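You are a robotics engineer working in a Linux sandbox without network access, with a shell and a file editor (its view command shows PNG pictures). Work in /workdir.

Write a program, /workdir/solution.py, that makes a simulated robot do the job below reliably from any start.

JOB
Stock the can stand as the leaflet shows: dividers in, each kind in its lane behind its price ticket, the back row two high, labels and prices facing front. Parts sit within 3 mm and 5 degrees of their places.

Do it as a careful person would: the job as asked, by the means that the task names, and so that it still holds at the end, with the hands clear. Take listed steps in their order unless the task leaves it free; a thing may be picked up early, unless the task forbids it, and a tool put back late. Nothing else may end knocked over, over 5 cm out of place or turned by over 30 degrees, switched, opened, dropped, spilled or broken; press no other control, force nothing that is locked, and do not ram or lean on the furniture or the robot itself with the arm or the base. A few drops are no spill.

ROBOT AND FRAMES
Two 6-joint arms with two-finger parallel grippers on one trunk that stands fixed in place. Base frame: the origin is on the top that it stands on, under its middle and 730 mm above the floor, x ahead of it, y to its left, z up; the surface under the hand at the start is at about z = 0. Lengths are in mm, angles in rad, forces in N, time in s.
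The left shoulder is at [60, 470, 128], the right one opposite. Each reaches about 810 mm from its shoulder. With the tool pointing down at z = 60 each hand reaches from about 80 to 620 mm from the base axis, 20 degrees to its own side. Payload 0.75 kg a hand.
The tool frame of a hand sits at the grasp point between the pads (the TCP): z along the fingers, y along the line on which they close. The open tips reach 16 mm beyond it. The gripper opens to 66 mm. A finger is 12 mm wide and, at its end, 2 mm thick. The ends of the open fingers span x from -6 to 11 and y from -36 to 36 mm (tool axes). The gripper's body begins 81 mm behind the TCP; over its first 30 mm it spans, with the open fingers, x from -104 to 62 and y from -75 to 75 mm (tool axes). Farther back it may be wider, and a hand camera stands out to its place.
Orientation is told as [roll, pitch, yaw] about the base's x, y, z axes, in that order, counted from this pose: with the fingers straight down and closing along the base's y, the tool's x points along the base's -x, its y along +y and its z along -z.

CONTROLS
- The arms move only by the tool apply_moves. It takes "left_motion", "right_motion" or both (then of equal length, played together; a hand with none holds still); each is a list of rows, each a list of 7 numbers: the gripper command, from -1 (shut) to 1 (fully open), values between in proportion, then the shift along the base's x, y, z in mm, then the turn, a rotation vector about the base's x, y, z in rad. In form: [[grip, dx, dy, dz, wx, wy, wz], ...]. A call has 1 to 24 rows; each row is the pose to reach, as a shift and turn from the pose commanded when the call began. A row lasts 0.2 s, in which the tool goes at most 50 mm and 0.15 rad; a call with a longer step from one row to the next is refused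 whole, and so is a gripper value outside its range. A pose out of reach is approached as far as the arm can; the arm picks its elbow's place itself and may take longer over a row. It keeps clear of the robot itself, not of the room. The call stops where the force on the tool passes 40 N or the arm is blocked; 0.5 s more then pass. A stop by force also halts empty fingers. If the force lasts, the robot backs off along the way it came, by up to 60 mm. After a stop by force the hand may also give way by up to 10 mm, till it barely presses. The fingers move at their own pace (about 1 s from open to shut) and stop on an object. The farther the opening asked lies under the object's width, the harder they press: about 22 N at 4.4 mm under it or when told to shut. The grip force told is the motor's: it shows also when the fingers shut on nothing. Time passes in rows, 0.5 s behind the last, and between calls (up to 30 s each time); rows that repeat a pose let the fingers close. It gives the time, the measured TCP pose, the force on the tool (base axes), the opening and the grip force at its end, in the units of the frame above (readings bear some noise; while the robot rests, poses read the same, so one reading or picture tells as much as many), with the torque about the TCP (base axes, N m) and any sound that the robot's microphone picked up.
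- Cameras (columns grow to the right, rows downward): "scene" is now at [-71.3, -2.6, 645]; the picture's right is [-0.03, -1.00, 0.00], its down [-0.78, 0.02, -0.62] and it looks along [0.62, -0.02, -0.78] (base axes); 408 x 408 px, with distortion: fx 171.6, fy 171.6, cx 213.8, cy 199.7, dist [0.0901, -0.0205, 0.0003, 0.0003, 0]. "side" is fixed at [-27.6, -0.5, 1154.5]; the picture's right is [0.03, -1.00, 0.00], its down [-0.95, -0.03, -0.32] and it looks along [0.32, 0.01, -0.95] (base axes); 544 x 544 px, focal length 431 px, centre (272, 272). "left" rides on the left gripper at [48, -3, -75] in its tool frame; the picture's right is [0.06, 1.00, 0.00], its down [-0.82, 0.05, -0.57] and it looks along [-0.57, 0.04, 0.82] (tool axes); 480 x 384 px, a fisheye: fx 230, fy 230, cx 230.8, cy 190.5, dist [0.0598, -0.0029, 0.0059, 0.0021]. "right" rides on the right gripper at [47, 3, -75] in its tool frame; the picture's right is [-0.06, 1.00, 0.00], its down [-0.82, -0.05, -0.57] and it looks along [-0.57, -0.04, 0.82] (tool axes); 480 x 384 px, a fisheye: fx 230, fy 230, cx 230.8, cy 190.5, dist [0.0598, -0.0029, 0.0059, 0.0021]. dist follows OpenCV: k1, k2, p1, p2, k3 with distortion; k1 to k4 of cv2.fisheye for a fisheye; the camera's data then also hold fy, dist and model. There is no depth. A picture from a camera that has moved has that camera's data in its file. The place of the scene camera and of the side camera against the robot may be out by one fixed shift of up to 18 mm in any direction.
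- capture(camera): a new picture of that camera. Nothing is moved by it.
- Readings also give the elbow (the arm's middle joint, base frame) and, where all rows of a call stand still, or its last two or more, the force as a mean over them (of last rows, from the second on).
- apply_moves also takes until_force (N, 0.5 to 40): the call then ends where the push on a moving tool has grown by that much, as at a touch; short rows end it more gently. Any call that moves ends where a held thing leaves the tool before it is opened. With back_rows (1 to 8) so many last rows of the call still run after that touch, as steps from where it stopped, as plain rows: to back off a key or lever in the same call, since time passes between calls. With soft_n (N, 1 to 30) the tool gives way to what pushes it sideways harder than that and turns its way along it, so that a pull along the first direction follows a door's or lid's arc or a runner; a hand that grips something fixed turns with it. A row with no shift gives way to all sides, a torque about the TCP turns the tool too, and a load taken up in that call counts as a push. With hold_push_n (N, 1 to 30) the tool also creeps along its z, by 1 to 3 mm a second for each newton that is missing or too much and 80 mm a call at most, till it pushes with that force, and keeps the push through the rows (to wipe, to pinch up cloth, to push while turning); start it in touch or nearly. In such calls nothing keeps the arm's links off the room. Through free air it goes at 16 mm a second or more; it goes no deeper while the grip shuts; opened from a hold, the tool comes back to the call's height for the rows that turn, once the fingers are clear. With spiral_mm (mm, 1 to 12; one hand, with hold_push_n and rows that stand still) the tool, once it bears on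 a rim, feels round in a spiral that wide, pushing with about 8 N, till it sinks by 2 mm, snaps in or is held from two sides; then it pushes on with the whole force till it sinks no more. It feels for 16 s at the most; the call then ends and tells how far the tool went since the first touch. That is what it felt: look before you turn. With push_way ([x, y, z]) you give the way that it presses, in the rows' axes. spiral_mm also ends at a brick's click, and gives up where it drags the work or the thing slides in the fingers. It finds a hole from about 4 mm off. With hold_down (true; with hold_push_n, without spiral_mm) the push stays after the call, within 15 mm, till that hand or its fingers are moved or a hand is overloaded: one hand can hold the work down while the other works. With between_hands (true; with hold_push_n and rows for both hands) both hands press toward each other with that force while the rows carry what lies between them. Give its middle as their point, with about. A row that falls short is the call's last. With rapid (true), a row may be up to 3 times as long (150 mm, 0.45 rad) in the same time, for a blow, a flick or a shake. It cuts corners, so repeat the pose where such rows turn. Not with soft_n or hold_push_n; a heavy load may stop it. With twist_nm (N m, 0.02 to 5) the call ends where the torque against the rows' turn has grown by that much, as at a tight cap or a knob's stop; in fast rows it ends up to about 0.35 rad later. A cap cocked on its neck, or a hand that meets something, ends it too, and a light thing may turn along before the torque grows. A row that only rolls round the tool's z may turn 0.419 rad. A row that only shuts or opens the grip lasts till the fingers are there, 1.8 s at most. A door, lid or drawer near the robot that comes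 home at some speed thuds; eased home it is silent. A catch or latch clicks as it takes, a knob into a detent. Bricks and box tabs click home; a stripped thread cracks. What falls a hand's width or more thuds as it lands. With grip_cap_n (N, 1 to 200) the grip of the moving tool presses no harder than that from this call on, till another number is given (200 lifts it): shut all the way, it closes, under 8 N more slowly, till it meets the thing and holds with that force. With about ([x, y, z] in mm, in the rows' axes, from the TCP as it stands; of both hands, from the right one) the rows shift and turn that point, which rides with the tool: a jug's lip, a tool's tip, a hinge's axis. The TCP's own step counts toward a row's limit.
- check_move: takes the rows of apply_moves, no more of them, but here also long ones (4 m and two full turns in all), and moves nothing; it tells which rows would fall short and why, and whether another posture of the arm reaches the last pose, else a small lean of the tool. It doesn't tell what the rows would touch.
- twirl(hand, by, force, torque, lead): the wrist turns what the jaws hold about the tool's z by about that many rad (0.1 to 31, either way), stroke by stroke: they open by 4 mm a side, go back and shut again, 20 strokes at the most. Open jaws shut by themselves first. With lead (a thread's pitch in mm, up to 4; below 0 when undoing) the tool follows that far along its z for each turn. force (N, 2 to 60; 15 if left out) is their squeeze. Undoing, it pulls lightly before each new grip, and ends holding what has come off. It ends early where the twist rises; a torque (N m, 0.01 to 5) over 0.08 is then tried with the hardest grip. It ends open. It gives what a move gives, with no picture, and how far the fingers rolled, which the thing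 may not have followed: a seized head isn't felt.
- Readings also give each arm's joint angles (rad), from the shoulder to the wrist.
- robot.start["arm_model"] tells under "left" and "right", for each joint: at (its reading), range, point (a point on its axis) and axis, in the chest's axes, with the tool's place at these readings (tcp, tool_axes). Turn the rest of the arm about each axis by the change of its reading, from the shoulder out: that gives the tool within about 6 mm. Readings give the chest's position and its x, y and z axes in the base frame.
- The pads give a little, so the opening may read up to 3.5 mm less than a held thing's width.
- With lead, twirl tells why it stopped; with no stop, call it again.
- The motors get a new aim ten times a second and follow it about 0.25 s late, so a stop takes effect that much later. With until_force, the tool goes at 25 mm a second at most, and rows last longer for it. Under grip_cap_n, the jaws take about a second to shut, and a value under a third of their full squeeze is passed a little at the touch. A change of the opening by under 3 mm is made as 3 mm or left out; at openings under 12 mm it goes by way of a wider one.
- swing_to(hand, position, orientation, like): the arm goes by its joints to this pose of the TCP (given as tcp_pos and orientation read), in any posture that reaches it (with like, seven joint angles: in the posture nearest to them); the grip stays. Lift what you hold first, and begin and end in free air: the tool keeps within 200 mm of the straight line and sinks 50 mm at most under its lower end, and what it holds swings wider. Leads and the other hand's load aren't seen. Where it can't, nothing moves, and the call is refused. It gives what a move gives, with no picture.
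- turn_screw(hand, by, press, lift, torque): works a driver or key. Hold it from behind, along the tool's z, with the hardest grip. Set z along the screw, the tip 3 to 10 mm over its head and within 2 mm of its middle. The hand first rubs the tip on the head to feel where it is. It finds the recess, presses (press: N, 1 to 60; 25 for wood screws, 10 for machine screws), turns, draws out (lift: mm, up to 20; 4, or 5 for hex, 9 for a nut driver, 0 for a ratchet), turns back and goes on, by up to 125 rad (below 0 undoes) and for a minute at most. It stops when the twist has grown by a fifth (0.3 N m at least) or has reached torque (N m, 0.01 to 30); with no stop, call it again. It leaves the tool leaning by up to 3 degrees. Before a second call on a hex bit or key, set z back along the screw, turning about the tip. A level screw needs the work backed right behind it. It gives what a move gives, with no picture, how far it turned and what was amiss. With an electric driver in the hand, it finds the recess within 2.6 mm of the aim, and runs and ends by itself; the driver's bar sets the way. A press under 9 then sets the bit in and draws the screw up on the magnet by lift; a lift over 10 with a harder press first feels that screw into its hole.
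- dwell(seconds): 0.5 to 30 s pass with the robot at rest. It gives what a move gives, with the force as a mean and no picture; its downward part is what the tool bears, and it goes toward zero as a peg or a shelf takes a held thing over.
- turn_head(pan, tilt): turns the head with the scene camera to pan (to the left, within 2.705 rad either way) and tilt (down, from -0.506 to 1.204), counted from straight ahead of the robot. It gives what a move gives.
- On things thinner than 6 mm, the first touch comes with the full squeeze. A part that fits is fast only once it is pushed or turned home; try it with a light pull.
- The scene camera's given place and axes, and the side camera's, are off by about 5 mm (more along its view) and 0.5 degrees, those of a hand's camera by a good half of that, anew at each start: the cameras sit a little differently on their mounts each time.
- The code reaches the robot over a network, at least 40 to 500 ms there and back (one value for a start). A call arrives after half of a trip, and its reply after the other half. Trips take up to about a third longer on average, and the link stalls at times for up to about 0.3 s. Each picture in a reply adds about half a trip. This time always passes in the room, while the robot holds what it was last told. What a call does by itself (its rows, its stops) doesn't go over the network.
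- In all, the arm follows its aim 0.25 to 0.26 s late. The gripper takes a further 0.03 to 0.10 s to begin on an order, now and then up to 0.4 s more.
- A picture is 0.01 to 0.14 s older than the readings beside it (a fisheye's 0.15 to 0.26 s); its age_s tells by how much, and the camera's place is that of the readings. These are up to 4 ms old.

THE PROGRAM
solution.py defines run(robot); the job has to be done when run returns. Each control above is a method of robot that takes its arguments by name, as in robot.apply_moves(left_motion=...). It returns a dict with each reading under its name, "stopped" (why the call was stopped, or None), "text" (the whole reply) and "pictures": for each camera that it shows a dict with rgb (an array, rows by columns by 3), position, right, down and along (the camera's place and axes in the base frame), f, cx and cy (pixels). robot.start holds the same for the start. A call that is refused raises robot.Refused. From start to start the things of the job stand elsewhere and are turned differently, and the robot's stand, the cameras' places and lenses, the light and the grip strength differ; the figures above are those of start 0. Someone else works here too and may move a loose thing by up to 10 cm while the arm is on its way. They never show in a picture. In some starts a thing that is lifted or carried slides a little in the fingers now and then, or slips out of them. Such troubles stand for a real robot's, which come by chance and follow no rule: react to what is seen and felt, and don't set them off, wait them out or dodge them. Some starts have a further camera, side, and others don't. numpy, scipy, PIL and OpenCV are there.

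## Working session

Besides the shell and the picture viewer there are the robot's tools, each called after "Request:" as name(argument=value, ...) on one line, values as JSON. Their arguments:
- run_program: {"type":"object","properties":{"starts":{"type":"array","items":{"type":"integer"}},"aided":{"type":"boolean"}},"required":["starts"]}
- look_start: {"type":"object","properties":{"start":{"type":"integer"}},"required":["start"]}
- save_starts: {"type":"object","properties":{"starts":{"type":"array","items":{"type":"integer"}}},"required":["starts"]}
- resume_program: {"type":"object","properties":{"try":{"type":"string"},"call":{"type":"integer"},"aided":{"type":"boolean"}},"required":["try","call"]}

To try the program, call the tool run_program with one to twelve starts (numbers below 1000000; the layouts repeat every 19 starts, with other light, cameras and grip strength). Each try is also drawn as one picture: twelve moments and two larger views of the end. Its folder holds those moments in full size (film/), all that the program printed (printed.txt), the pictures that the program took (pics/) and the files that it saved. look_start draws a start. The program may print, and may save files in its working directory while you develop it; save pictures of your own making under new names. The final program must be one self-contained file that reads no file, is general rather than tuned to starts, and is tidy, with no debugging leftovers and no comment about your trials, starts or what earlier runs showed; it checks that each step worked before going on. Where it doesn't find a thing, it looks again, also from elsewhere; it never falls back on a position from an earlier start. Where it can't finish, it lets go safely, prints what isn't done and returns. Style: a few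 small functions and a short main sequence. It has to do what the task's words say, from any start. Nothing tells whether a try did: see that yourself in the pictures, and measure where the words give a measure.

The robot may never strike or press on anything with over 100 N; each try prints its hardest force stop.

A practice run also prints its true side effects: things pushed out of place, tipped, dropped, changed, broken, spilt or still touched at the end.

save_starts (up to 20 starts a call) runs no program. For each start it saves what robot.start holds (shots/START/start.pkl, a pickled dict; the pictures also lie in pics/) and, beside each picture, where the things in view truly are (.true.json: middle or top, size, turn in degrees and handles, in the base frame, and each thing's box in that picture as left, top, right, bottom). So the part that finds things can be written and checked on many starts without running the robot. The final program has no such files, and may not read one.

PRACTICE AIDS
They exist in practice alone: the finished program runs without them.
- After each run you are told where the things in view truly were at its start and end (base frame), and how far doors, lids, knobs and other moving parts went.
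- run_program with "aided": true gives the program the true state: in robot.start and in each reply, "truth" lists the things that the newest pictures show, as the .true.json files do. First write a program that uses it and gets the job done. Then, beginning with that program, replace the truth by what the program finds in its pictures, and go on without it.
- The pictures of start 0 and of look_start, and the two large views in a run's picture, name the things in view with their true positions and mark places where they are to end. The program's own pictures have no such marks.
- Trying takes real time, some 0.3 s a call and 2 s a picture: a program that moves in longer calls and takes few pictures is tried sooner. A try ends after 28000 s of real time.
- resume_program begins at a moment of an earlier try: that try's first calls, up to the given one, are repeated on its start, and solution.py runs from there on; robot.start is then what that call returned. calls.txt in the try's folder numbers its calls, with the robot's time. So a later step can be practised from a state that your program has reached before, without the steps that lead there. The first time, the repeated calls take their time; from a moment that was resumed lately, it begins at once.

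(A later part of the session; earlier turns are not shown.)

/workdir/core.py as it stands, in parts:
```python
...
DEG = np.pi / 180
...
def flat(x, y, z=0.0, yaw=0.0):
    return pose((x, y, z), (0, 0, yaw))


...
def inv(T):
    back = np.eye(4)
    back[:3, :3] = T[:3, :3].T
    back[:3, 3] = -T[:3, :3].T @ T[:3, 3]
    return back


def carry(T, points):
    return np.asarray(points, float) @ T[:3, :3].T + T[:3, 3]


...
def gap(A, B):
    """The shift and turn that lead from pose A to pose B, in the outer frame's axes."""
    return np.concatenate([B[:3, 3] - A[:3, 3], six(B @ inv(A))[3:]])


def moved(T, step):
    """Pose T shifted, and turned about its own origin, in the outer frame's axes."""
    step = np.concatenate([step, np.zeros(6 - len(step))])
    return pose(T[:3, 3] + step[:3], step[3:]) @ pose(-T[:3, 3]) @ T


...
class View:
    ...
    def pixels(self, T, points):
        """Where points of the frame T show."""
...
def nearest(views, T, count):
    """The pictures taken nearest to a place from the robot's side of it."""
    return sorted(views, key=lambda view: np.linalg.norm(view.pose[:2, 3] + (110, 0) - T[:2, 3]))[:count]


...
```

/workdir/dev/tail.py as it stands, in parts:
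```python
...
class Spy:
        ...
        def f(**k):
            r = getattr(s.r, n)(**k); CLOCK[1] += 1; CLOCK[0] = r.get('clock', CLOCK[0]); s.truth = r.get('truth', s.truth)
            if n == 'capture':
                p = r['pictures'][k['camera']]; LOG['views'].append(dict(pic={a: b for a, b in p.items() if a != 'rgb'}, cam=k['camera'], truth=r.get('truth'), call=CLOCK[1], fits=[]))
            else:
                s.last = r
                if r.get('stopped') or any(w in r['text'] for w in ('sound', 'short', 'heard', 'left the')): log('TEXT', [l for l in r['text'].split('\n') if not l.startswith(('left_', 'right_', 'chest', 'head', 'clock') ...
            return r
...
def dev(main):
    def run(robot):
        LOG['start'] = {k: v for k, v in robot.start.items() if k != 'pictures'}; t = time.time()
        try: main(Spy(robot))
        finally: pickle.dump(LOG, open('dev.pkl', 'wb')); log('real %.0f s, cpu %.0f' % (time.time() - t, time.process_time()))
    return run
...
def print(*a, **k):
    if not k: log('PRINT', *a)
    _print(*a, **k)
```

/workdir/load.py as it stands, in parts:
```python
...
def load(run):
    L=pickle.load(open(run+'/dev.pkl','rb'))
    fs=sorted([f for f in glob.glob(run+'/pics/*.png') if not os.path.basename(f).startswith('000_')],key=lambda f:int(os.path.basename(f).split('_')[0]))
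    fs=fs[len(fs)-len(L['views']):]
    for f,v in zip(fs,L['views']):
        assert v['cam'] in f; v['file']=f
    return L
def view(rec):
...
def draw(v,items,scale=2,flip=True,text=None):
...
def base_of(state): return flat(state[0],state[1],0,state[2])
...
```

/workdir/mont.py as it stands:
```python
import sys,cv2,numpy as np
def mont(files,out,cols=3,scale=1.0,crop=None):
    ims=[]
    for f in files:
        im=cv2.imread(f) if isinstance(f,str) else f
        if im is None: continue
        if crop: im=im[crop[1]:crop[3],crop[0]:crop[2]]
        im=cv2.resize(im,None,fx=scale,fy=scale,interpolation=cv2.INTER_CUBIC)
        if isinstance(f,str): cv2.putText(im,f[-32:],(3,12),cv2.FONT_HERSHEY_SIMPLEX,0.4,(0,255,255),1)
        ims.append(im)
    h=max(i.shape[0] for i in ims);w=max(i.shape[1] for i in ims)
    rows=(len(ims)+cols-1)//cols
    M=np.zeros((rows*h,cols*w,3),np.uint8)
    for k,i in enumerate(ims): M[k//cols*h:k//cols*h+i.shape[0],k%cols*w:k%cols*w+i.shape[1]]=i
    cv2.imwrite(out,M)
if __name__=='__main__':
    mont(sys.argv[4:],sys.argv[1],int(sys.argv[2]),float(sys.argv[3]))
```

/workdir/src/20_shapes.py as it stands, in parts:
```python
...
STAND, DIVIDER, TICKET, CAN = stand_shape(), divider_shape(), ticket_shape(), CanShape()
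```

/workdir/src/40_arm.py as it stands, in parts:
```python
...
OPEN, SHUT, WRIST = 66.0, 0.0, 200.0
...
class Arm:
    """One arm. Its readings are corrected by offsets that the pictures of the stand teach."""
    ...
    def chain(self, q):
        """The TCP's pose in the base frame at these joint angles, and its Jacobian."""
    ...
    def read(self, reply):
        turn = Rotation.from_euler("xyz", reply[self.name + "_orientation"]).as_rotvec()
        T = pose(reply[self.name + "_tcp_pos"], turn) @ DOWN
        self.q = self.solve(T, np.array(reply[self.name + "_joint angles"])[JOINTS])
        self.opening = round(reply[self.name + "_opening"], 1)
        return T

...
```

```bash
cd /workdir; echo "--- 0"; ./lg 016_start0 128 146 "look" 160; echo "--- 1"; ./lg 016_start1 109 118 "look" 260;  echo "--- 14"; ./lg 016_start14 494 506 "look" 260
```

```text
--- 0
[128] glide left [114.7 253.2 108.7] miss [-0.5 -0.3 -3.2 -0. 0.4 0.1] op 66.1 F [-1.4, 1.1, 2.5]
[129] sight white divider True sup 0.94 amt 107 tint [42 42] pose [104.5 256. 6.4 -0.2 0.6 -12.4] step [-1. 0.3 -0.3 -0.6 0.3 -0.1] TRUE [401. 225. 52.] yaw -12
[131] dip -3.1 did [-0.2 -0.2 2. -0.3 -0.1 0.1] at [113.9 253.3 106.5] Fz -3.0
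[132] glide left [114. 254.3 70.3] miss [0.9 2.2 3.3 0.1 -0.2 -0.1] op 18.5 F [1.3, -0.8, 4.0]
[133] nudge [-0.8 -1.9] did [-1.6 -1.6 -2.1 -0.7 0.4 0.1] at [113.3 254.9 71.5] Fz 4.1
[135] glide left [112.9 255.3 103.9] miss [-0.1 0.3 -3.2 0.2 0.4 0.3] op 5.2 F [-0.5, 0.6, -5.9]
[136] hold sup 0.90 amt 67 op 5.2 step [-0.1 -0.2 0. -0. -0.1 -0. ] pose [104.4 257.1 37.4 -0.3 1. -12.1] TRUE [402. 226. 82.] yaw -12 tilt 1 z 37.0
[136] PUT
[137] glide left [92.2 0.1 172.5] miss [0.1 -4.1 11.8 0.1 -0.6 -0.2] op 5.2 F [5.6, -12.5, 7.8]
[138] hold sup 0.69 amt 67 op 5.2 step [-0.1 -0.2 0. -0. -0.1 -0. ] pose [85.5 -4.2 116.6 0.6 -0.7 -0.6] TRUE [381. -35. 162.] yaw 0 tilt 1 z 116.0
[138] WATCH
[139] glide right [50. -209.8 160. ] miss [-1.7 -2.2 -2.6 0.2 0.7 -0.2] op 65.5 F [-4.5, -2.6, 0.1]
[140] hold sup 0.74 amt 84 op 5.2 step [-0.9 -0. 0.1 0. -0.6 -0. ] pose [86.3 -4.2 117. 0.6 -1.2 -0.6] TRUE [381. -34. 161.] yaw 0 tilt 1 z 115.0
[141] glide left [92. 0.2 131.7] miss [3.4 -3.6 11.9 3.3 0.9 0.9] op 5.2 F [12.7, -29.1, 14.7]
[142] hold sup 0.77 amt 66 op 5.2 step [0.2 -0.1 -0. 0. 0.1 0. ] pose [87. 0.3 80.1 3.3 1.1 0.9] TRUE [383. -32. 125.] yaw 1 tilt 4 z 79.0
[143] glide left [92. 0.1 131.3] miss [3.7 -3.5 11.6 3.4 1.1 1. ] op 5.2 F [13.5, -29.0, 12.7]
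[144] glide left [92. 0.1 131.3] miss [3.7 -3.5 11.1 3.4 1.1 1. ] op 5.2 F [12.7, -29.0, 13.7]
[145] glide left [92. 0.1 131.3] miss [3.8 -3.4 10.7 3.4 1.2 1. ] op 5.2 F [13.6, -28.0, 13.2]
[145] PRINT the left hand does not get to where it is sent
[145] TROUBLE the left hand does not get to where it is sent
[145] PRINT the left hand does not get to where it is sent
[145] real 315 s, cpu 50
--- 1
[109] glide right [-45.9 -331.4 260. ] miss [-0.9 1.8 7.1 0.9 0.5 0.3] op 65.9 F [0.3, 1.1, -4.0]
[110] glide left [20.4 265.3 125.9] miss [-1.3 2. -2.8 0.8 -0.1 0.2] op 65.9 F [-4.2, 5.4, 0.2]
[111] sight white divider True sup 0.87 amt 124 tint [48 48] pose [80.3 232.2 6.6 0.4 0.2 11. ] step [0.9 1.2 -0.3 0.5 0.4 -0.3] TRUE [377. 201. 52.] yaw 11 tilt 0 z 7.0
[111] TAKE
[112] glide left [89.4 233.5 108.6] miss [-1.8 1. -2.2 0.1 0.5 -0.2] op 65.9 F [-3.7, 6.2, 1.1]
[113] sight white divider True sup 0.92 amt 106 tint [41 41] pose [79.1 232.4 6.3 0.3 0.3 11.1] step [-1.2 0.2 -0.2 -0.1 0.1 0.1] TRUE [377. 201. 52.] yaw 11 tilt 0 z 7.0
[115] glide left [88.3 233.9 70.3] miss [0.6 1. 1.7 0.2 -0.1 0.2] op 17.6 F [0.2, -1.3, 4.0]
[117] TEXT ['stopped in row 5 (left hand): the held thing left the tool; the commanded pose is now the measured one']
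[117] PRINT the left arm was stopped: stopped in row 5 (left hand): the held thing left the tool; the commanded pose is now the measured one
[117] TROUBLE the left arm was stopped: stopped in row 5 (left hand): the held thing left the tool; the commanded pose is now the measured one
[117] PRINT the left arm was stopped: stopped in row 5 (left hand): the held thing left the tool; the commanded pose is now the measured one
[117] real 291 s, cpu 45
--- 14
[494] glide right [-38.1 -328.5 260. ] miss [0.9 2.1 1.9 0.3 -0. -0.1] op 66.0 F [1.8, 1.5, -4.6]
[495] glide left [120. 420. 115.6] miss [-1.8 -0.1 -3.4 -0.8 1.6 -0.1] op 65.8 F [-7.7, -0.4, -1.7]
[496] sight blue can True sup 0.50 amt 71 tint [53 56] pose [111.6 360.9 4.9 -0.1 0. -53. ] step [0. 0.4 -0.7 0. -0. 0. ] TRUE [408. 330. 48.] yaw -52 tilt 0 z 4.0
[496] label 0 match 0.94
[496] TAKE
[497] glide left [111.6 360.9 104.9] miss [0.9 -0.2 0.1 0.2 0.2 0.2] op 65.8 F [7.9, -0.6, 0.2]
[498] sight blue can True sup 0.55 amt 116 tint [53 56] pose [111.9 360.5 4.5 0.1 -0. -53. ] step [0.3 -0.3 -0.4 0.1 -0. -0. ] TRUE [408. 330. 48.] yaw -52 tilt 0 z 4.0
[500] glide left [111.9 360.4 67.5] miss [0.9 1.7 0.9 0.3 -0.1 -0.1] op 61.6 F [1.0, 0.3, 3.5]
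[501] nudge [-0.7 -1.5] did [-1. -0.7 -0.6 -0.9 0.3 0.2] at [111.8 361.5 67.8] Fz 1.7
[503] glide left [111.6 361.5 100.8] miss [-0.3 1.2 -4. 0.2 0.2 0. ] op 52.0 F [1.2, -0.1, -7.6]
[504] hold sup 0.62 amt 135 op 52.0 step [-1. 0.1 0.5 -0.1 0.2 0. ] pose [111.7 362.5 33. 0.2 0.9 -52.9] TRUE [409. 331. 77.] yaw -52 tilt 0 z 32.0
[504] PUT
[505] TEXT ['stopped in row 4 (left hand): the held thing left the tool; the commanded pose is now the measured one']
[505] PRINT the left arm was stopped: stopped in row 4 (left hand): the held thing left the tool; the commanded pose is now the measured one
[505] TROUBLE the left arm was stopped: stopped in row 4 (left hand): the held thing left the tool; the commanded pose is now the measured one
[505] PRINT the left arm was stopped: stopped in row 4 (left hand): the held thing left the tool; the commanded pose is now the measured one
[505] real 855 s, cpu 67
```

```bash
cd /workdir && grep -E "PLAN" runs/016_start0/dev.txt runs/015_start0/dev.txt | cut -c1-170; python3 - <<'E'
import pickle,numpy as np
np.set_printoptions(precision=3,suppress=True,linewidth=170)
L=pickle.load(open('runs/016_start0/dev.pkl','rb'))
for m in L['moves']:
    if m['call']>=137 and m['arm']=='left': print(m['call'],m['q'],m['aims'][-1]-m['q'])
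print(L['state'][:3],np.degrees(L['state'][3:9]))
print(L['start']['arm_model']['left']['range'])
E
tail -3 runs/016_start0/calls.txt | cut -c1-300; ls runs/016_start0/film
```

```text
runs/016_start0/dev.txt:[44 66s] PLAN white divider left head 0 tilt 30 from [ 92.7 200.    6.5 -12.2] to [91.5 68.2  8.   0. ]
runs/016_start0/dev.txt:[80 165s] PLAN white divider right head 0 tilt 50 from [91.9 68.3  8.1 -0.1] to [ 91.5 -68.2   8.    0. ]
runs/016_start0/dev.txt:[124 250s] PLAN white divider left head 0 tilt 30 from [105.  254.9   7.1 -12.1] to [91.5  0.   8.   0. ]
runs/015_start0/dev.txt:[44 66s] PLAN white divider left head 0 tilt 30 from [ 92.9 200.    6.5 -12.1] to [91.5 68.2  8.   0. ]
137 [ 1.151  0.888  0.339 -0.489  1.679  1.015] [-0.004 -0.101  0.199  0.015 -0.098  0.053]
141 [ 1.142  0.95   0.345 -0.479  1.689  1.033] [-0.004 -0.208  0.407  0.011 -0.252  0.111]
143 [ 1.142  0.955  0.338 -0.48   1.693  1.032] [-0.002 -0.214  0.418  0.009 -0.259  0.115]
144 [ 1.142  0.95   0.35  -0.479  1.687  1.035] [-0.002 -0.209  0.407  0.009 -0.254  0.112]
145 [ 1.141  0.951  0.349 -0.477  1.688  1.034] [-0.002 -0.21   0.408  0.007 -0.254  0.113]
[-296.989   29.146    0.01 ] [ 0.341  0.297 -0.32   0.166 -1.042  0.926]
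[[-3.05433, 3.05433], [-1.81514, 1.22173], [0.0, 0.0], [0.03491, 3.10669], [-3.05433, 3.05433], [-1.8326, 2.19911], [-3.05433, 3.05433]]
143 282.6 s apply_moves
144 284.2 s apply_moves
145 285.8 s apply_moves
00_0s.png
01_16s.png
02_31s.png
03_50s.png
04_98s.png
05_118s.png
06_131s.png
07_160s.png
08_188s.png
09_227s.png
10_253s.png
11_286s.png
```

```bash
cd /workdir && python3 - <<'E'
import cv2,numpy as np
from mont import mont
import glob
fs=sorted(glob.glob('runs/016_start0/pics/*.png'))[-3:]
ims=[cv2.resize(cv2.imread('runs/016_start0/film/11_286s.png'),(600,450))]+[cv2.resize(cv2.imread(f)[::-1,::-1],(562,450)) for f in fs[-2:]]
cv2.imwrite('v/a.png',np.hstack(ims)); print(fs)
E
./lg 016_start0 80 124 "look" 150 | tail -32
```

```text
['runs/016_start0/pics/165_left.png', 'runs/016_start0/pics/167_right.png', 'runs/016_start0/pics/169_left.png']
[97] hold sup 0.20 amt 85 op 5.2 step [-3.6 0. 9.6 0. -10.5 0. ] pose [85.4 -71.9 113.8 0. -0.3 -0.3] TRUE [381. -103. 141.] yaw -2 tilt 2 z 96.0
[98] glide right [93.3 -68.2 130.2] miss [-1.2 -0.4 3.7 0.7 -0.3 0. ] op 5.2 F [0.3, 2.0, 2.4]
[99] hold sup 0.36 amt 56 op 5.2 step [-0. 0.2 0.1 0. -0. -0. ] pose [83.9 -68.1 70.9 0.7 -0.5 0.1] TRUE [379. -99. 103.] yaw 0 tilt 1 z 58.0
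[100] dip 3.0 did [-0.3 -0.1 -2.2 -0.2 0.2 0. ] at [83.6 -68.2 68.7 0.5 -0.3 0.1] Fz 3.4
[101] dip 7.1 did [-1. -0.9 -8.9 -1. 0.5 0. ] at [82.7 -69. 59.8 -0.5 0.2 0.1] Fz 0.7
[102] feel [0. 1.5 3.5] did [1.4 -0.1 -3. -0.4 -0.3 0.2] at [84.1 -69.1 56.7 -0.9 -0.1 0.3] Fz 0.4
[102] ENTER white divider True
[103] glide right [94.3 -68.4 108.6] miss [0.6 -0.6 2.2 0. -0.2 -0.3] op 5.2 F [-0.9, 2.9, 2.5]
[104] glide right [102.3 -68.4 103.6] miss [-0.9 -0.7 0.5 0.3 0.1 -0.2] op 5.2 F [-7.4, -7.1, 1.4]
[105] glide right [101.3 -68.4 66.6] miss [-0. 1.5 16.6 1.2 -1.4 0.3] op 5.2 F [-9.8, -1.6, 18.2]
[106] glide right [93.3 -68.4 170.6] miss [1.4 1.3 -0.7 0.3 -0.2 0. ] op 5.2 F [0.6, -0.5, -5.8]
[107] hold sup 0.25 amt 64 op 5.2 step [0. 0.1 0. -0.1 0. -0.1] pose [85.6 -66.6 107.1 0.4 -0.1 0.1] TRUE [381. -97. 139.] yaw 0 tilt 1 z 93.0
[107] WATCH
[108] hold sup 0.63 amt 88 op 5.2 step [10.8 -0. 6.1 0. 1.3 0. ] pose [83.4 -66.6 94.9 0.4 1.2 0.1] TRUE [381. -97. 140.] yaw 0 tilt 1 z 93.0
[109] glide right [93.9 -68.2 142.6] miss [-0.3 -1.9 1.3 -0. 0.2 -0.2] op 5.2 F [0.4, 1.0, 3.1]
[110] hold sup 0.73 amt 71 op 5.2 step [0. 0.2 0. -0.1 0. 0.1] pose [84.1 -70. 69. 0.1 0. -0.2] TRUE [380. -101. 114.] yaw -1 tilt 0 z 68.0
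[111] nudge [0.3 1.6] did [-0.3 0.3 -1.3 -0.1 0.1 0.1] at [83.8 -69.7 67.7 0. 0.1 -0.1] Fz 1.3
[112] nudge [0.6 1.3] did [1. 2. 0.7 0.4 -0.3 -0.1] at [84.7 -67.7 68.4 0.4 -0.2 -0.1] Fz 2.2
[113] dip 6.8 did [-0.3 -0.6 -6.6 -0.9 0.3 0.4] at [84.4 -68.3 61.8 -0.5 0.1 0.2] Fz 0.0
[114] feel [0. 1.5 3.5] did [-0.5 -0.1 -3.8 -0.2 0. -0.1] at [84. -68.4 58.1 -0.7 0.2 0.1] Fz 0.7
[115] feel [0. 1.5 3.5] did [0.6 0.6 -3.1 -0.2 -0.1 0.3] at [84.6 -67.8 55. -0.9 0.1 0.4] Fz 0.9
[115] ENTER white divider True
[116] glide right [94.8 -68.2 121. ] miss [0.8 -0.2 1.8 0.4 -0. -0.3] op 5.2 F [0.1, 2.2, 2.8]
[117] glide right [102.8 -68.2 116. ] miss [-1.5 0. 0.4 0.1 0.3 -0.5] op 5.2 F [-8.0, -7.1, 1.1]
[118] glide right [101.8 -68.2 79. ] miss [-0.7 0.1 4.3 0.5 -0.1 -0.4] op 5.2 F [-4.2, 1.3, 5.0]
[118] LET_GO
[120] glide right [100.7 -68.3 112. ] miss [3.2 -1.7 1. 0.3 -0. -0.3] op 18.2 F [0.0, -0.5, -5.0]
[122] glide left [-51.9 389.8 260. ] miss [2.5 -1.3 6. 0.8 -0.6 -0.3] op 66.1 F [0.6, -1.4, -5.8]
[123] glide right [40.5 -113.2 127. ] miss [-2.4 3. 1. 0.1 0.1 -0.4] op 65.5 F [-0.1, 0.7, -5.2]
[124] sight white divider True sup 0.89 amt 91 tint [40 40] pose [91.6 -68.2 8.4 -0. 0.3 0. ] step [0.1 -0. 0.4 -0. 0.3 0. ] TRUE [388. -98. 53.] yaw 
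[124] ===== white divider
[124] PLAN white divider left head 0 tilt 30 from [105. 254.9 7.1 -12.1] to [91.5 0. 8. 0. ]
```

View /workdir/v/a.png

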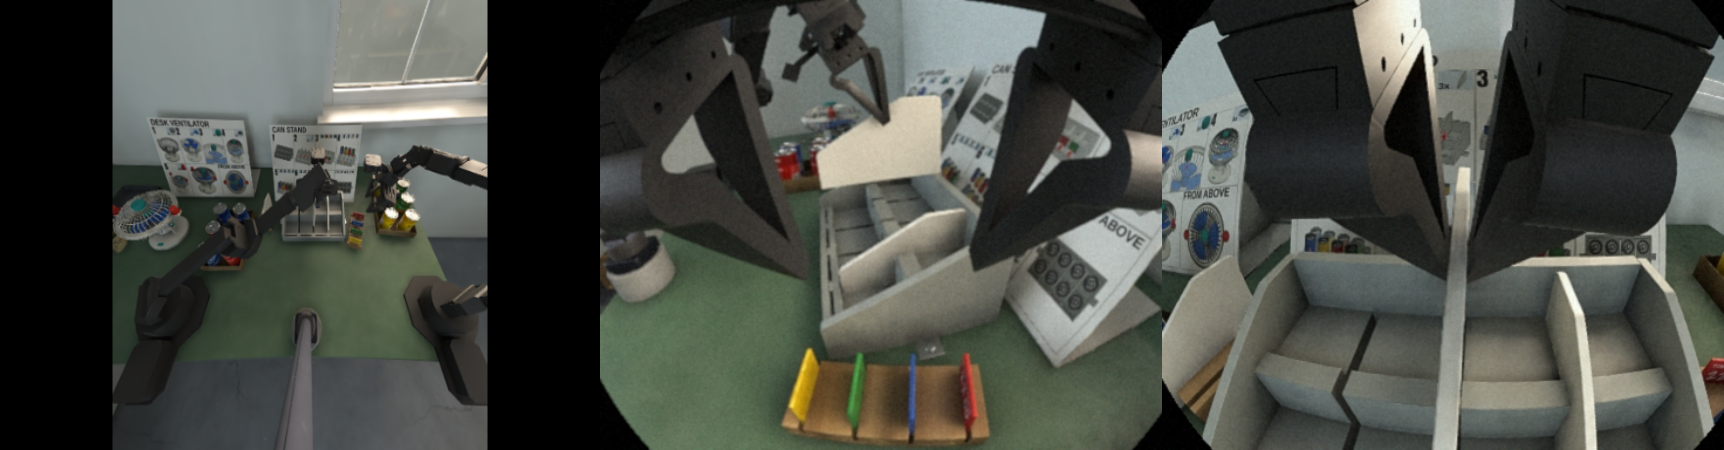

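```bash
cd /workdir && cat > solution.py <<'E'
def run(robot):
    def show(r):
        print([l for l in r['text'].split('\n') if not l.startswith(('right_','chest','head','clock','left_torque','left_open','left_grip'))])
    print({k:v for k,v in robot.start.items() if k.startswith('left_')})
    print(robot.start['text'][:400])
    show(robot.apply_moves(left_motion=[[-1,0,0,0,0,0,0]]*2))
    print(robot.check_move(left_motion=[[-1,0,0,-10,0,0,0],[-1,-10,25,0,0,0,0]])['text'][:500])
    show(robot.apply_moves(left_motion=[[-1,-4,10,0,0,0,0],[-1,-8,20,0,0,0,0],[-1,-8,20,0,0,0,0]]))
E
```

```text
(no output)
```

Request:
resume_program(try="016_start0", call=145, aided=true)

```text
start 0: the program ran to its end; ended at 289 s after 3 calls; force stops 0; side effects: cs divider is still touched; picture: runs/017_start0/film.png
truly, at the start (base frame, mm): divider middle [401.0, 224.0, 52.0], turned -102.0 degrees; divider middle [396.0, 197.0, 52.0], turned -102.0 degrees; divider middle [390.0, 169.0, 52.0], turned -102.0 degrees; blue price ticket middle [357.0, -237.0, 27.0], turned -107.0 degrees; yellow price ticket middle [280.0, -214.0, 27.0], turned -107.0 degrees; red price ticket middle [395.0, -248.0, 27.0], turned -107.0 degrees; green price ticket middle [318.0, -225.0, 27.0], turned -107.0 degrees; herring can middle [222.0, 390.0, 48.0], turned -57.0 degrees; pineapple can middle [353.0, -453.0, 48.0], turned -62.0 degrees; tomato paste can middle [304.0, 306.0, 48.0], turned -89.0 degrees; baked beans can middle [435.0, -462.0, 48.0], turned -120.0 degrees; herring can middle [387.0, 305.0, 48.0], turned -140.0 degrees; pineapple can middle [527.0, -389.0, 48.0], turned -109.0 degrees; tomato paste can middle [305.0, 389.0, 48.0],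 turned -101.0 degrees; baked beans can middle [518.0, -471.0, 48.0], turned -146.0 degrees; herring can middle [388.0, 388.0, 48.0], turned -140.0 degrees
truly, at the end (base frame, mm): divider middle [384.0, -32.0, 123.0], turned -89.0 degrees; divider middle [396.0, 199.0, 52.0], turned -102.0 degrees; divider middle [388.0, -98.0, 53.0], turned -90.0 degrees; blue price ticket middle [357.0, -237.0, 27.0], turned -107.0 degrees; yellow price ticket middle [280.0, -214.0, 27.0], turned -107.0 degrees; red price ticket middle [395.0, -248.0, 27.0], turned -107.0 degrees; green price ticket middle [318.0, -225.0, 27.0], turned -107.0 degrees; herring can middle [222.0, 390.0, 48.0], turned -57.0 degrees; pineapple can middle [353.0, -453.0, 48.0], turned -62.0 degrees; tomato paste can middle [304.0, 306.0, 48.0], turned -89.0 degrees; baked beans can middle [435.0, -462.0, 48.0], turned -120.0 degrees; herring can middle [387.0, 305.0, 48.0], turned -140.0 degrees; pineapple can middle [527.0, -389.0, 48.0], turned -109.0 degrees; tomato paste can middle [305.0, 389.0, 48.0], turned -101.0 degrees; baked beans can middle [518.0, -471.0, 48.0], turned -146.0 degrees; herring can middle [388.0, 388.0, 48.0], turned -140.0 degrees
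{'left_tcp_pos': [389.9, -30.7, 158.4], 'left_orientation': [0.094, -0.485, -0.035], 'left_contact_force': [12.5, -28.7, 12.8], 'left_torque': [-0.06, -0.08, -0.05], 'left_opening': 5.2, 'left_grip_force': 22.0, 'left_joint angles': [1.141, 1.094, 0.0, 0.058, -0.492, 1.819, 0.965], 'left_elbow': [181.9, 202.9, 213.1]}
clock: 285.8
left_tcp_pos: [389.9, -30.7, 158.4]
left_orientation: [0.094, -0.485, -0.035]
left_contact_force: [12.5, -28.7, 12.8]
left_torque: [-0.06, -0.08, -0.05]
left_opening: 5.2
left_grip_force: 22.0
left_joint angles: [1.141, 1.094, 0.0, 0.058, -0.492, 1.819, 0.965]
left_elbow: [181.9, 202.9, 213.1]
right_tcp_pos: [346.0, -241.4, 176.1]
right_orientation: [-0.002, -0.463, 1.388]
right_conta
['left_tcp_pos: [390.0, -30.7, 158.2]', 'left_orientation: [0.096, -0.485, -0.035]', 'left_contact_force: [12.2, -28.0, 12.9]', 'left_mean force: [12.9, -28.19, 13.08]', 'left_joint angles: [1.141, 1.094, 0.0, 0.058, -0.49, 1.819, 0.965]', 'left_elbow: [181.9, 202.9, 213.1]', "left joints allow a turn about the tool's z of: [4.363, -1.571]"]
every row is in reach
['left_tcp_pos: [389.9, -30.7, 157.9]', 'left_orientation: [0.096, -0.485, -0.035]', 'left_contact_force: [12.3, -28.2, 12.6]', 'left_joint angles: [1.141, 1.096, 0.0, 0.058, -0.49, 1.819, 0.965]', 'left_elbow: [182.9, 203.0, 212.1]', "left joints allow a turn about the tool's z of: [4.363, -1.571]"]
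```

```bash
cd /workdir; cat > t24.py <<'E'
from load import *
import sys
class R: pass
for run in sys.argv[1:]:
    L=pickle.load(open(run+'/dev.pkl','rb')); r=R(); r.start=dict(L['start']); r.start['pictures']={n:dict(rgb=np.zeros((8,8,3),np.uint8),position=(0,0,0),right=(1,0,0),down=(0,1,0),along=(0,0,1),f=1,cx=1,cy=1) for n in('left','right')}
    for n in 'left','right':
        a=Arm(r,n,np.zeros(27),slice(3,15)); C=a.read(r.start); out=[]
        d=lambda T: np.linalg.norm(carry(T,(0,0,-WRIST))-a.points[1])
        for m in L['moves']:
            if m['arm']!=n: continue
            P=a.chain(m['q0']+m['lag0'])[0]; Cs=[moved(C,gap(P,a.chain(q)[0])) for q in m['aims']]; C=Cs[-1]
            out.append((m['call'],max(map(d,Cs)),d(C),d(a.chain(m['q'])[0]),*d6g(a.chain(m['q'])[0],C))) if 0 else out.append((m['call'],max(map(d,Cs)),d(C),d(a.chain(m['q'])[0]),*gap(a.chain(m['q'])[0],C)[:3]))
        out=np.array(out); print(run,n); print(out[np.argsort(-out[:,1])[:4]].round(1))
E
python3 t24.py runs/016_start0 runs/016_start14 runs/016_start10;  ./lg 016_start0 81 97 "look" 170
```

```text
runs/016_start0 left
[[137.  608.2 599.7 604.4   1.    2.5   8.2]
 [141.  595.  578.2 604.3   0.3   8.6  -4.2]
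 [143.  567.2 556.3 604.4  -3.6  13.5 -16.2]
 [ 57.  556.1 543.6 543.9   1.3   0.5   2.1]]
runs/016_start0 right
[[ 94.  580.7 447.6 445.4   2.8   0.6   1.7]
 [ 92.  575.3 575.3 571.9   1.   -1.8  30.7]
 [ 82.  561.1 561.1 555.7   3.1   4.9   4.1]
 [ 84.  557.8 553.3 549.5   1.9   4.1   4.7]]
runs/016_start14 left
[[151.  570.7 562.8 563.2   0.2  -0.3   5.4]
 [121.  567.2 561.  559.5   1.7  -1.7   2.6]
 [137.  559.1 559.1 556.4   2.9   0.3  23.3]
 [155.  558.9 545.1 544.9   0.3  -0.7  -8.4]]
runs/016_start14 right
[[185.  602.6 589.6 588.8   0.9   1.3  26.8]
 [197.  591.2 591.2 588.5   0.7   2.5   3.3]
 [210.  579.4 579.4 577.9   2.3   2.9  27.3]
 [209.  579.4 579.4 577.8   1.9   2.9  28.9]]
runs/016_start10 left
[[  9.  607.5 607.5 605.2   0.9  -0.6  11.8]
 [120.  600.4 591.8 592.3   2.5   2.7  12.9]
 [  4.  593.1 593.1 590.5  -0.1  -2.2   4.5]
 [138.  589.1 589.1 587.2   1.4   0.7  25.4]]
runs/016_start10 right
[[ 92.  608.2 450.5 448.6   2.7   0.    4.2]
 [ 58.  581.6 399.3 398.5   2.1  -1.2   4.2]
 [ 90.  579.1 579.1 577.5   1.3   0.7  34.5]
 [ 82.  578.7 578.7 578.6   1.2   1.4   4.1]]
[81] glide left [-51.3 389.4 260. ] miss [2.4 0. 9.3 -1. 0.6 0.5] op 66.1 F [2.8, -1.3, -2.5]
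[82] glide right [41.2 23.4 127.1] miss [-3.4 -2.4 -10.9 -1.5 -0.1 -0.1] op 66.1 F [-5.0, -10.8, -1.7]
[83] sight white divider True sup 0.83 amt 76 tint [39 39] pose [92.1 68.2 8.1 -0. -0.1 -0. ] step [0.2 -0.1 -0.1 -0. -0.4 0.1] TRUE [388. 38. 53.] yaw 0 tilt 0 z 8.0
[83] TAKE
[84] glide right [101. 68.3 110.1] miss [1. 1.9 -2. -0.1 -0. 0.8] op 66.1 F [-3.0, -7.4, 0.8]
[85] sight white divider True sup 0.92 amt 80 tint [39 39] pose [92.1 68.4 7.2 0. -0. -0.1] step [-0. 0.2 -0.9 0.1 0.1 -0. ] TRUE [388. 38. 53.] yaw 0 tilt 0 z 8.0
[87] nudge [-1.3 -2.6] did [-1.3 -2.9 -1.7 0.4 0.5 -1.1] at [101.2 68.5 106.1] Fz 0.1
[88] glide right [101.1 68.4 71.2] miss [-0.9 -2.6 -0.6 -0.3 0.2 -0. ] op 18.2 F [-0.8, 0.3, 2.2]
[89] nudge [0.8 2.2] did [0.9 0.9 0.3 0.8 -0.4 -0.3] at [101. 66.6 70.9] Fz 1.7
[90] nudge [0. 1.5] did [-0.2 1.1 -1.1 0.1 0.1 0.3] at [100.8 67.7 69.7] Fz 1.7
[92] glide right [100.9 69. 177.7] miss [0.6 5.8 -0.2 0.3 0.2 0.2] op 5.2 F [0.6, -0.9, -4.8]
[93] hold sup 0.26 amt 72 op 5.2 step [-0. 0. 0. 0. -0. 0.1] pose [92. 76.1 115.4 1. 0.2 0.5] TRUE [388. 44. 144.] yaw -1 tilt 2 z 99.0
[93] PUT
[94] glide right [93.3 -68.2 170.6] miss [1. -2.9 5.8 0.1 -0.1 -0.2] op 5.2 F [-0.9, -0.9, 0.5]
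[95] hold sup 0.28 amt 66 op 5.2 step [0. 0.3 -0. -0.1 0. 0.1] pose [85.4 -71.9 113.8 0. -0.3 -0.3] TRUE [381. -103. 142.] yaw -2 tilt 2 z 96.0
[95] WATCH
[96] glide left [50. 133. 160.] miss [-3.9 2.3 -8. 0.5 1. -0.1] op 66.1 F [-7.3, 7.1, -2.7]
[97] hold sup 0.20 amt 85 op 5.2 step [-3.6 0. 9.6 0. -10.5 0. ] pose [85.4 -71.9 113.8 0. -0.3 -0.3] TRUE [381. -103. 141.] yaw -2 tilt 2 z 96.0
```

```bash
cd /workdir && grep -n "=====" runs/016_start7/dev.txt | tail -1; ./lg 016_start7 214 250 "look|nudge" 165
```

```text
295:[219 399s] ===== blue ticket
[215] glide left [102.4 68.5 112. ] miss [1.4 -0.9 0.9 0.1 -0.1 0.1] op 18.0 F [-0.2, 1.7, -5.3]
[217] glide right [-50.8 -281.5 260. ] miss [1.9 1.3 3. -1.1 -0.6 0.6] op 66.0 F [1.6, 1.1, -5.1]
[218] glide left [40.5 113.2 127. ] miss [-1. -1.6 1.6 -0.3 -0.3 0.4] op 66.0 F [3.3, -7.9, -0.3]
[219] sight white divider True sup 0.90 amt 102 tint [44 44] pose [91.7 68.1 10.1 0. -0.1 -0.1] step [0.2 -0.1 2.1 0. -0.1 -0.1] TRUE [388. -12. 53.] yaw 0 tilt 0 z 
[219] ===== blue ticket
[219] PLAN blue ticket right head 90 tilt 0 from [6.8 -254.2 7.1 -0.5] to [10.2 102.3 14. 0. ]
[220] glide left [-46.9 438.5 260. ] miss [1.6 -0.8 11.3 -1.3 0.5 0.5] op 66.0 F [4.5, -3.6, 2.5]
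[221] glide right [-20.2 -276.4 82.1] miss [-0.9 -0.9 1.9 0.5 0.3 -0.1] op 66.0 F [0.1, 0.5, 4.1]
[222] sight blue ticket True sup 0.70 amt 57 tint [57 60] pose [6.5 -254.6 7. 0.1 0.2 -0.7] step [-0.3 -0.4 -0.1 0.2 0.1 -0.2] TRUE [302. -333. 27.] yaw -1 tilt 0 z 
[222] TAKE
[223] glide right [6.6 -254.6 59. ] miss [-1.9 -1.1 -1.3 0.4 0.8 0. ] op 66.0 F [-6.3, -3.4, -0.8]
[224] sight blue ticket True sup 0.85 amt 64 tint [60 60] pose [6.7 -254. 7.1 -0.1 0.1 -0.8] step [0.1 0.6 0. -0.2 -0.1 -0.1] TRUE [302. -333. 27.] yaw -1 tilt 0 z 7
[226] glide right [6.7 -254. 27.1] miss [0.7 -0.4 0.5 0.3 -0.2 -0. ] op 20.5 F [0.9, 0.0, 4.0]
[228] glide right [7.2 -254.4 60.3] miss [-0.8 -0.4 -2.2 -0.4 0.4 0. ] op 1.9 F [0.2, -1.0, -5.5]
[229] hold sup 0.82 amt 52 op 1.9 step [-0.3 0. 0.1 -0. 0.4 0.1] pose [6.5 -254.3 37.7 -0.8 0.3 -0.8] TRUE [303. -334. 58.] yaw -1 tilt 0 z 38.0
[229] PUT
[230] glide right [10.2 101.5 92.3] miss [1.1 -2.1 -13. -1.3 -0.1 0.3] op 1.9 F [-6.6, -15.3, -2.6]
[231] hold sup 0.79 amt 47 op 1.9 step [0.2 0. 2.9 0. 1. 0.1] pose [11.6 100. 56.4 -1.9 -0.1 0.3] TRUE [308. 20. 77.] yaw 0 tilt 1 z 57.0
[232] glide right [10.2 100.8 60.4] miss [1.4 1.3 1.3 0. 0.1 -0.3] op 1.9 F [7.7, 14.2, 0.5]
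[233] hold sup 0.75 amt 46 op 1.9 step [-0.2 0. 0.2 0. -0.6 0.1] pose [12. 106.4 38.5 8.8 -0. -0.5] TRUE [308. 23. 59.] yaw -1 tilt 9 z 35.0
[236] dip 7.5 did [-0.2 -1.6 -4. -0.4 0.1 0. ] at [9.7 103.2 35.1 8.1 0.5 -0.1] Fz 2.3
[237] feel [1.5 0. 3.5] did [-0.1 0.6 -7.3 -0.1 0.2 -0.3] at [9.6 103.9 27.8 7.9 0.7 -0.4] Fz 1.4
[238] feel [1.5 0. 3.5] did [-0.1 1.3 -3.5 0.1 0.1 0.1] at [9.5 105.1 24.3 8.1 0.8 -0.3] Fz 0.0
[238] ENTER blue ticket True
[239] glide right [10.3 96.4 47.6] miss [-0.2 1.6 -0.6 -0. 0. 0. ] op 1.9 F [6.7, 13.2, -0.6]
[240] glide right [10.3 101.4 35.4] miss [0.8 0.5 15.1 1. -0.7 0.3] op 1.9 F [-5.1, -11.6, 11.7]
[241] glide right [10.3 101.4 95.4] miss [1.3 2.2 0.7 0.2 -0.4 0.3] op 1.9 F [-6.5, -14.8, -4.1]
[242] hold sup 0.77 amt 48 op 1.9 step [0.6 0. 0.1 0. 2. 0.1] pose [12.1 105.5 72.8 -1.4 -0.5 0.4] TRUE [308. 24. 94.] yaw 0 tilt 1 z 73.0
[243] glide right [10.2 100.7 60.7] miss [-0.5 -1. -0.9 -0.8 0.2 -0.1] op 1.9 F [7.3, 13.8, 0.3]
[244] hold sup 0.70 amt 46 op 1.9 step [0.2 0.1 0.2 -0. 0.5 0.1] pose [10. 101.9 36.2 6.7 0.3 -0.3] TRUE [306. 19. 57.] yaw 0 tilt 8 z 34.0
[246] dip 5.1 did [-1. -0.7 -1.5 -0.1 0.2 0.4] at [8.6 104.9 35.2 7.8 0.2 0.1] Fz 3.9
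[247] feel [1.5 0. 3.5] did [0.7 -1. -6.3 -0.4 0.3 -0.1] at [9.3 103.9 28.9 7.4 0.5 0. ] Fz 0.8
[248] feel [1.5 0. 3.5] did [0.7 -0.3 -4.5 -0.3 -0.2 0.1] at [10. 103.6 24.5 7.1 0.3 0.1] Fz 0.7
[248] ENTER blue ticket True
[249] glide right [10.2 96.2 47.9] miss [-0.2 2.4 0.5 0.3 0.2 -0.2] op 1.9 F [6.7, 12.7, -1.0]
[250] glide right [10.2 101.2 35.7] miss [2.2 1.3 15.1 1.6 -1. 0. ] op 1.9 F [-3.5, -6.3, 11.6]
```

```bash
cd /workdir && grep -E "=====|PLAN|PRINT|ticket (True|False)|found .*ticket" runs/016_start4/dev.txt | sed -E 's/ +/ /g' | cut -c1-175 | tail -34; echo; grep -E "found .*ticket" runs/016_start10/dev.txt
```

```text
[233 459s] ENTER blue ticket True
[240 472s] sight blue ticket True sup 0.48 amt 56 tint [59 60] pose [ 10.1 102.1 12.7 1.7 -0.3 0.1] step [-0.1 -0.2 -1.3 1.7 -0.3 0.1] TRUE [306. 21. 34.] yaw 0 tilt 0 z 14.0
[240 472s] ===== yellow ticket
[240 472s] PLAN yellow ticket right head 90 tilt 0 from [ -93.4 -224.5 7.2 -2.2] to [10.2 34.1 14. 0. ]
[242 476s] sight yellow ticket False sup 0.33 amt 53 tint [50 60] pose [ -99.6 -219.5 7.2 -0.2 -0.4 -3.5] step [-6.3 4.9 -0.1 -0.2 -0.4 -1.3] TRUE [ 200. -288. 27.] yaw -3 til
[242 476s] PRINT the yellow ticket is not where it was
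[268 511s] found green ticket 0.45 [ -57.7 -209.6 4.8 -3.6]
[268 511s] found yellow ticket 0.41 [ -96.9 -207.3 3.7 -1. ]
[268 511s] PLAN yellow ticket right head 90 tilt 0 from [ -96.9 -207.3 3.7 -1. ] to [10.2 34.1 14. 0. ]
[270 532s] sight yellow ticket True sup 0.41 amt 56 tint [60 60] pose [ -96.4 -207.5 3.7 -0. -0.9 -3.9] step [ 0.6 -0.2 0. -0.1 -0.6 -2.8] TRUE [ 200. -288. 27.] yaw -3 tilt 3
[272 535s] sight yellow ticket True sup 0.74 amt 65 tint [60 60] pose [ -96.6 -207.4 3.9 0.2 -1.6 -3.2] step [-0.2 0.1 0.2 0.2 -0.7 0.7] TRUE [ 200. -288. 27.] yaw -3 tilt 3 z
[286 564s] ENTER yellow ticket True
[293 577s] sight yellow ticket True sup 0.47 amt 54 tint [60 60] pose [10.1 34.3 11.4 0.1 -0.4 -0. ] step [-0.1 0.2 -2.6 0.1 -0.4 -0. ] TRUE [306. -46. 34.] yaw 0 tilt 0 z 14.
[293 577s] PLAN yellow ticket right head 90 tilt 0 from [10.1 34.3 11.4 -0. ] to [10.2 34.1 14. 0. ]
[295 579s] sight yellow ticket True sup 0.41 amt 56 tint [60 60] pose [10.1 34.3 11.8 0.1 -0.7 -0.1] step [-0. 0. 0.3 0. -0.2 -0. ] TRUE [306. -46. 34.] yaw 0 tilt 0 z 14.0
[297 582s] sight yellow ticket True sup 0.82 amt 66 tint [60 60] pose [10. 34.4 13.5 -0.7 -0.5 -0. ] step [-0.1 0.1 1.7 -0.8 0.1 0.1] TRUE [306. -46. 34.] yaw 0 tilt 0 z 14.0
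[310 608s] ENTER yellow ticket True
[317 621s] sight yellow ticket True sup 0.47 amt 56 tint [60 60] pose [10. 34.2 12.2 0.6 -0.4 0.1] step [-0.2 0.1 -1.8 0.6 -0.4 0.1] TRUE [306. -46. 34.] yaw 0 tilt 1 z 14.0
[317 621s] ===== red ticket
[317 621s] PRINT no red ticket was found
[343 657s] found green ticket 0.61 [ -58.7 -210.1 5.3 -2.2]
[343 657s] found red ticket 0.47 [ 21.4 -214.3 7. -3.3]
[343 657s] PLAN red ticket right head 90 tilt 0 from [ 21.4 -214.3 7. -3.3] to [ 10.2 -34.1 14. 0. ]
[345 673s] sight red ticket True sup 0.42 amt 57 tint [48 60] pose [ 20.9 -214.7 7.1 0.2 -0. -2.4] step [-0.4 -0.4 0.1 0.2 -0.1 0.9] TRUE [ 318. -294. 27.] yaw -3 tilt 0 z 7.0
[347 676s] sight red ticket True sup 0.75 amt 66 tint [60 60] pose [ 21.7 -214.1 6.9 -0.2 -0. -2.4] step [ 0.7 0.6 -0.2 -0.4 -0. 0. ] TRUE [ 318. -294. 27.] yaw -3 tilt 0 z 7.
[362 707s] ENTER red ticket True
[369 720s] sight red ticket False sup 0.32 amt 55 tint [45 60] pose [ 10.2 -34.3 11.8 2.3 -0.2 -0. ] step [-0. -0.2 -2.2 2.3 -0.2 -0. ] TRUE [ 306. -115. 34.] yaw 0 tilt 1 z 1
[369 720s] PRINT the red ticket is not where it was
[395 755s] found red ticket 0.47 [ 10.2 -34.1 14. 0. ]
[395 755s] found green ticket 0.44 [ -60.2 -211.4 6.6 -1.1]
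[395 755s] PLAN red ticket right head 90 tilt 0 from [ 10.2 -34.1 14. 0. ] to [ 10.2 -34.1 14. 0. ]
[397 769s] sight red ticket False sup 0.34 amt 57 tint [45 60] pose [ 10.2 -34.3 11.4 2.1 -0.3 -0. ] step [-0. -0.2 -2.6 2.1 -0.3 -0. ] TRUE [ 306. -115. 34.] yaw 0 tilt 1 z 1
[397 769s] PRINT the red ticket is not where it was
[397 769s] PRINT the red ticket is not where it was

[44 58s]  found blue ticket 0.62 [ -35.3 -177.2    7.   -23.9]
[44 58s]  found green ticket 0.59 [ -71.2 -160.8    6.   -23.4]
[44 58s]  found red ticket 0.46 [   1.9 -192.     5.3  -25.2]
[190 317s]  found red ticket 0.53 [   0.5 -191.5    6.3  -23.9]
[190 317s]  found green ticket 0.44 [ -72.4 -159.3    4.9  -24.1]
[216 361s]  found red ticket 0.47 [   1.  -191.4    6.1  -23.4]
```

```bash
cd /workdir && cat > t20.py <<'E'
from load import *
from mont import mont
import sys
ims=[]
for run,calls in ('runs/016_start4',(242,293,369)),:
  L=load(run)
  for r in L['views']:
    if r['call'] in calls:
        v=view(r); f=r['fits'][-1]
        im=draw(v,[(TICKET,f['pose'],(255,0,255))],4)[850:1300,750:1200].copy(); cv2.putText(im,str(r['call'])+' %.2f'%r['fits'][0]['support'],(3,14),0,0.5,(0,255,255)); ims.append(im)
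L=load('runs/016_start10'); B=base_of(L['state'])
T=B@flat(188,-274,7,-23*DEG)
vs=[view(r) for r in L['views'] if 30<=r['call']<=44 and r['cam']=='right']
for v in nearest(vs,T,3):
    u=v.pixels(T,np.array([[0,0,20.]]))[0]; x,y=int((479-u[0])*4),int((383-u[1])*4)
    im=cv2.copyMakeBorder(draw(v,[(TICKET,T,(255,0,255))],4),225,225,225,225,0); ims.append(im[y:y+450,x:x+450].copy())
mont(ims,'v/a.png',3)
E
python3 t20.py
```

```text
(no output)
```

View /workdir/v/a.png

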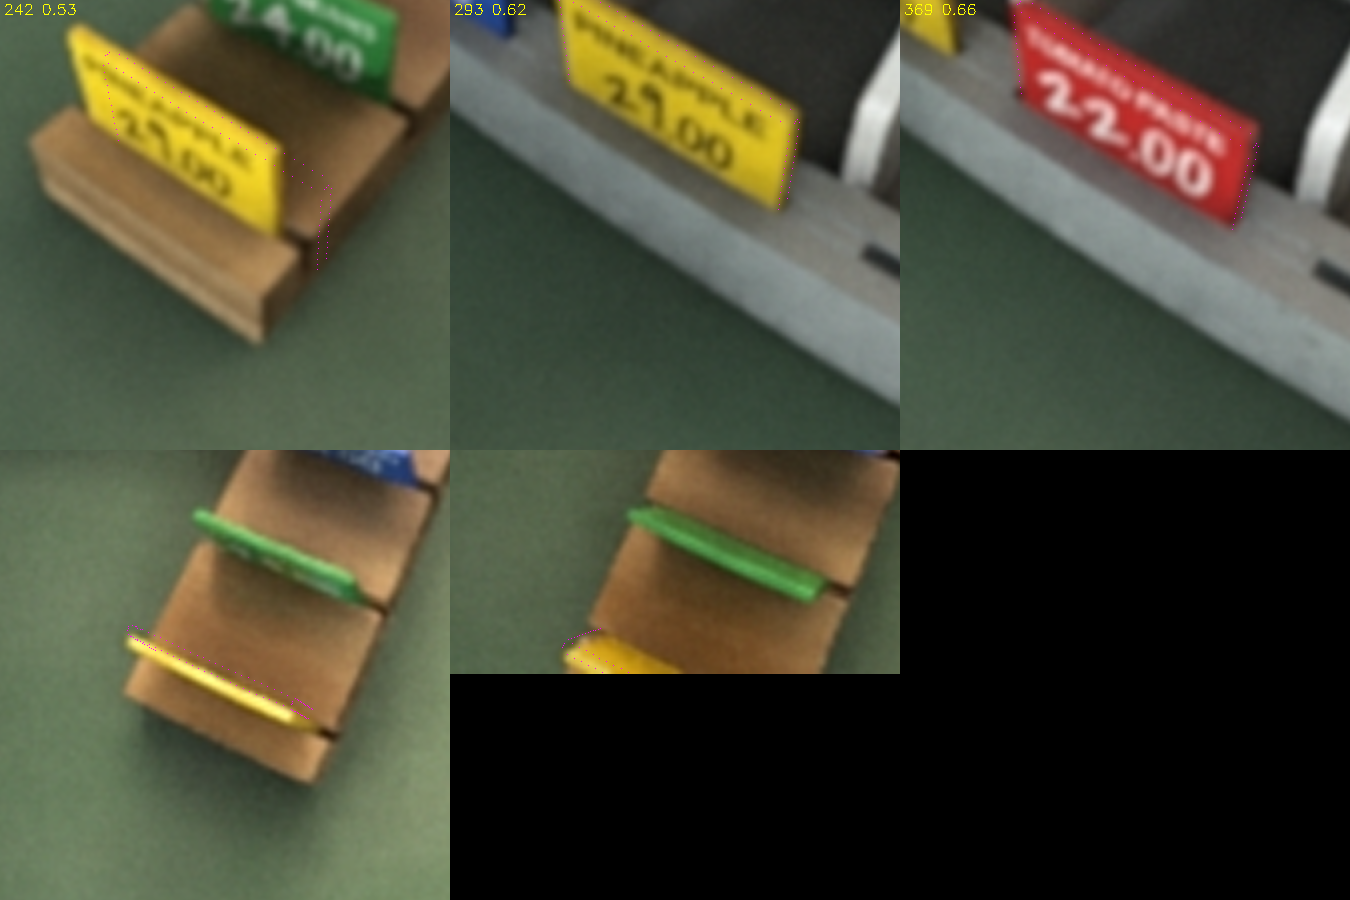

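```bash
cd /workdir && cat t5.py | head -40; python3 - <<'E'
from load import *
Ls=pickle.load(open('layouts.pkl','rb'))
import collections
d=collections.defaultdict(list)
for k,(B,parts) in Ls.items():
    for p in parts:
        n=p[0] if isinstance(p[0],str) else p[0].name
        d[n,p[1] if n.lower()=='can' else ''].append(np.r_[(inv(B)@p[2])[:2,3],p[2][:2,3]])
    d['stand',''].append(np.r_[inv(B)[:2,3],0,0])
for k,v in d.items(): print(k,np.min(v,0),np.max(v,0))
E
```

```text
from load import *
import time,sys
from multiprocessing import Pool
def one(run):
    L=load(run); base=base_of(L['state']); P=truth_parts(all_truth(L),base)
    recs=[r for r in L['views'] if 'mount' in r]
    vs=[view(recs[i]) for i in (3,4,5,6,13,14,15,16)]
    wanted={(DIVIDER,'white'):3,**{(TICKET,c):1 for c in HUES},**{(CAN,c):3 for c in HUES}}
    t=time.time(); parts=find_parts(vs,wanted,standing)
    out=[]
    for p in parts:
        d=min([np.linalg.norm(p.pose[:2,3]-W[:2,3]) for s,k,W in P if s is p.shape and k==p.colour]+[999])
        out.append('%s%s %.0f|%.2f'%(p.colour[0],p.shape.name[0],d,p.score))
    print(run[-3:],len(parts),'%.0fs'%(time.time()-t),*sorted(out,key=lambda x:x[1]+x[0]),sep='  ')
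    return [(p.shape.name,p.colour,p.pose) for p in parts]
R=Pool(2).map(one,RUNS); pickle.dump(dict(zip(RUNS,R)),open('found.pkl','wb'))
('DIVIDER', '') [238.   72.  -36.4 161.6] [471.  256.  167.5 294.9]
('TICKET', '') [ 188.  -338.  -121.2 -254.1] [ 459.  -209.   177.6 -138.1]
('CAN', 'blue') [207.  255.  -76.2 326. ] [469.  443.  187.6 486.9]
('CAN', 'yellow') [ 213.  -549.   -53.9 -478.2] [ 592.  -345.   285.  -301.1]
('CAN', 'red') [275.  248.   -8.2 327. ] [386.  433.  104.6 476.9]
('CAN', 'green') [ 296.  -540.    28.7 -472.1] [ 587.  -427.   280.  -383.1]
('stand', '') [ 234.7 -135.9    0.     0. ] [309.7 -10.8   0.    0. ]
```

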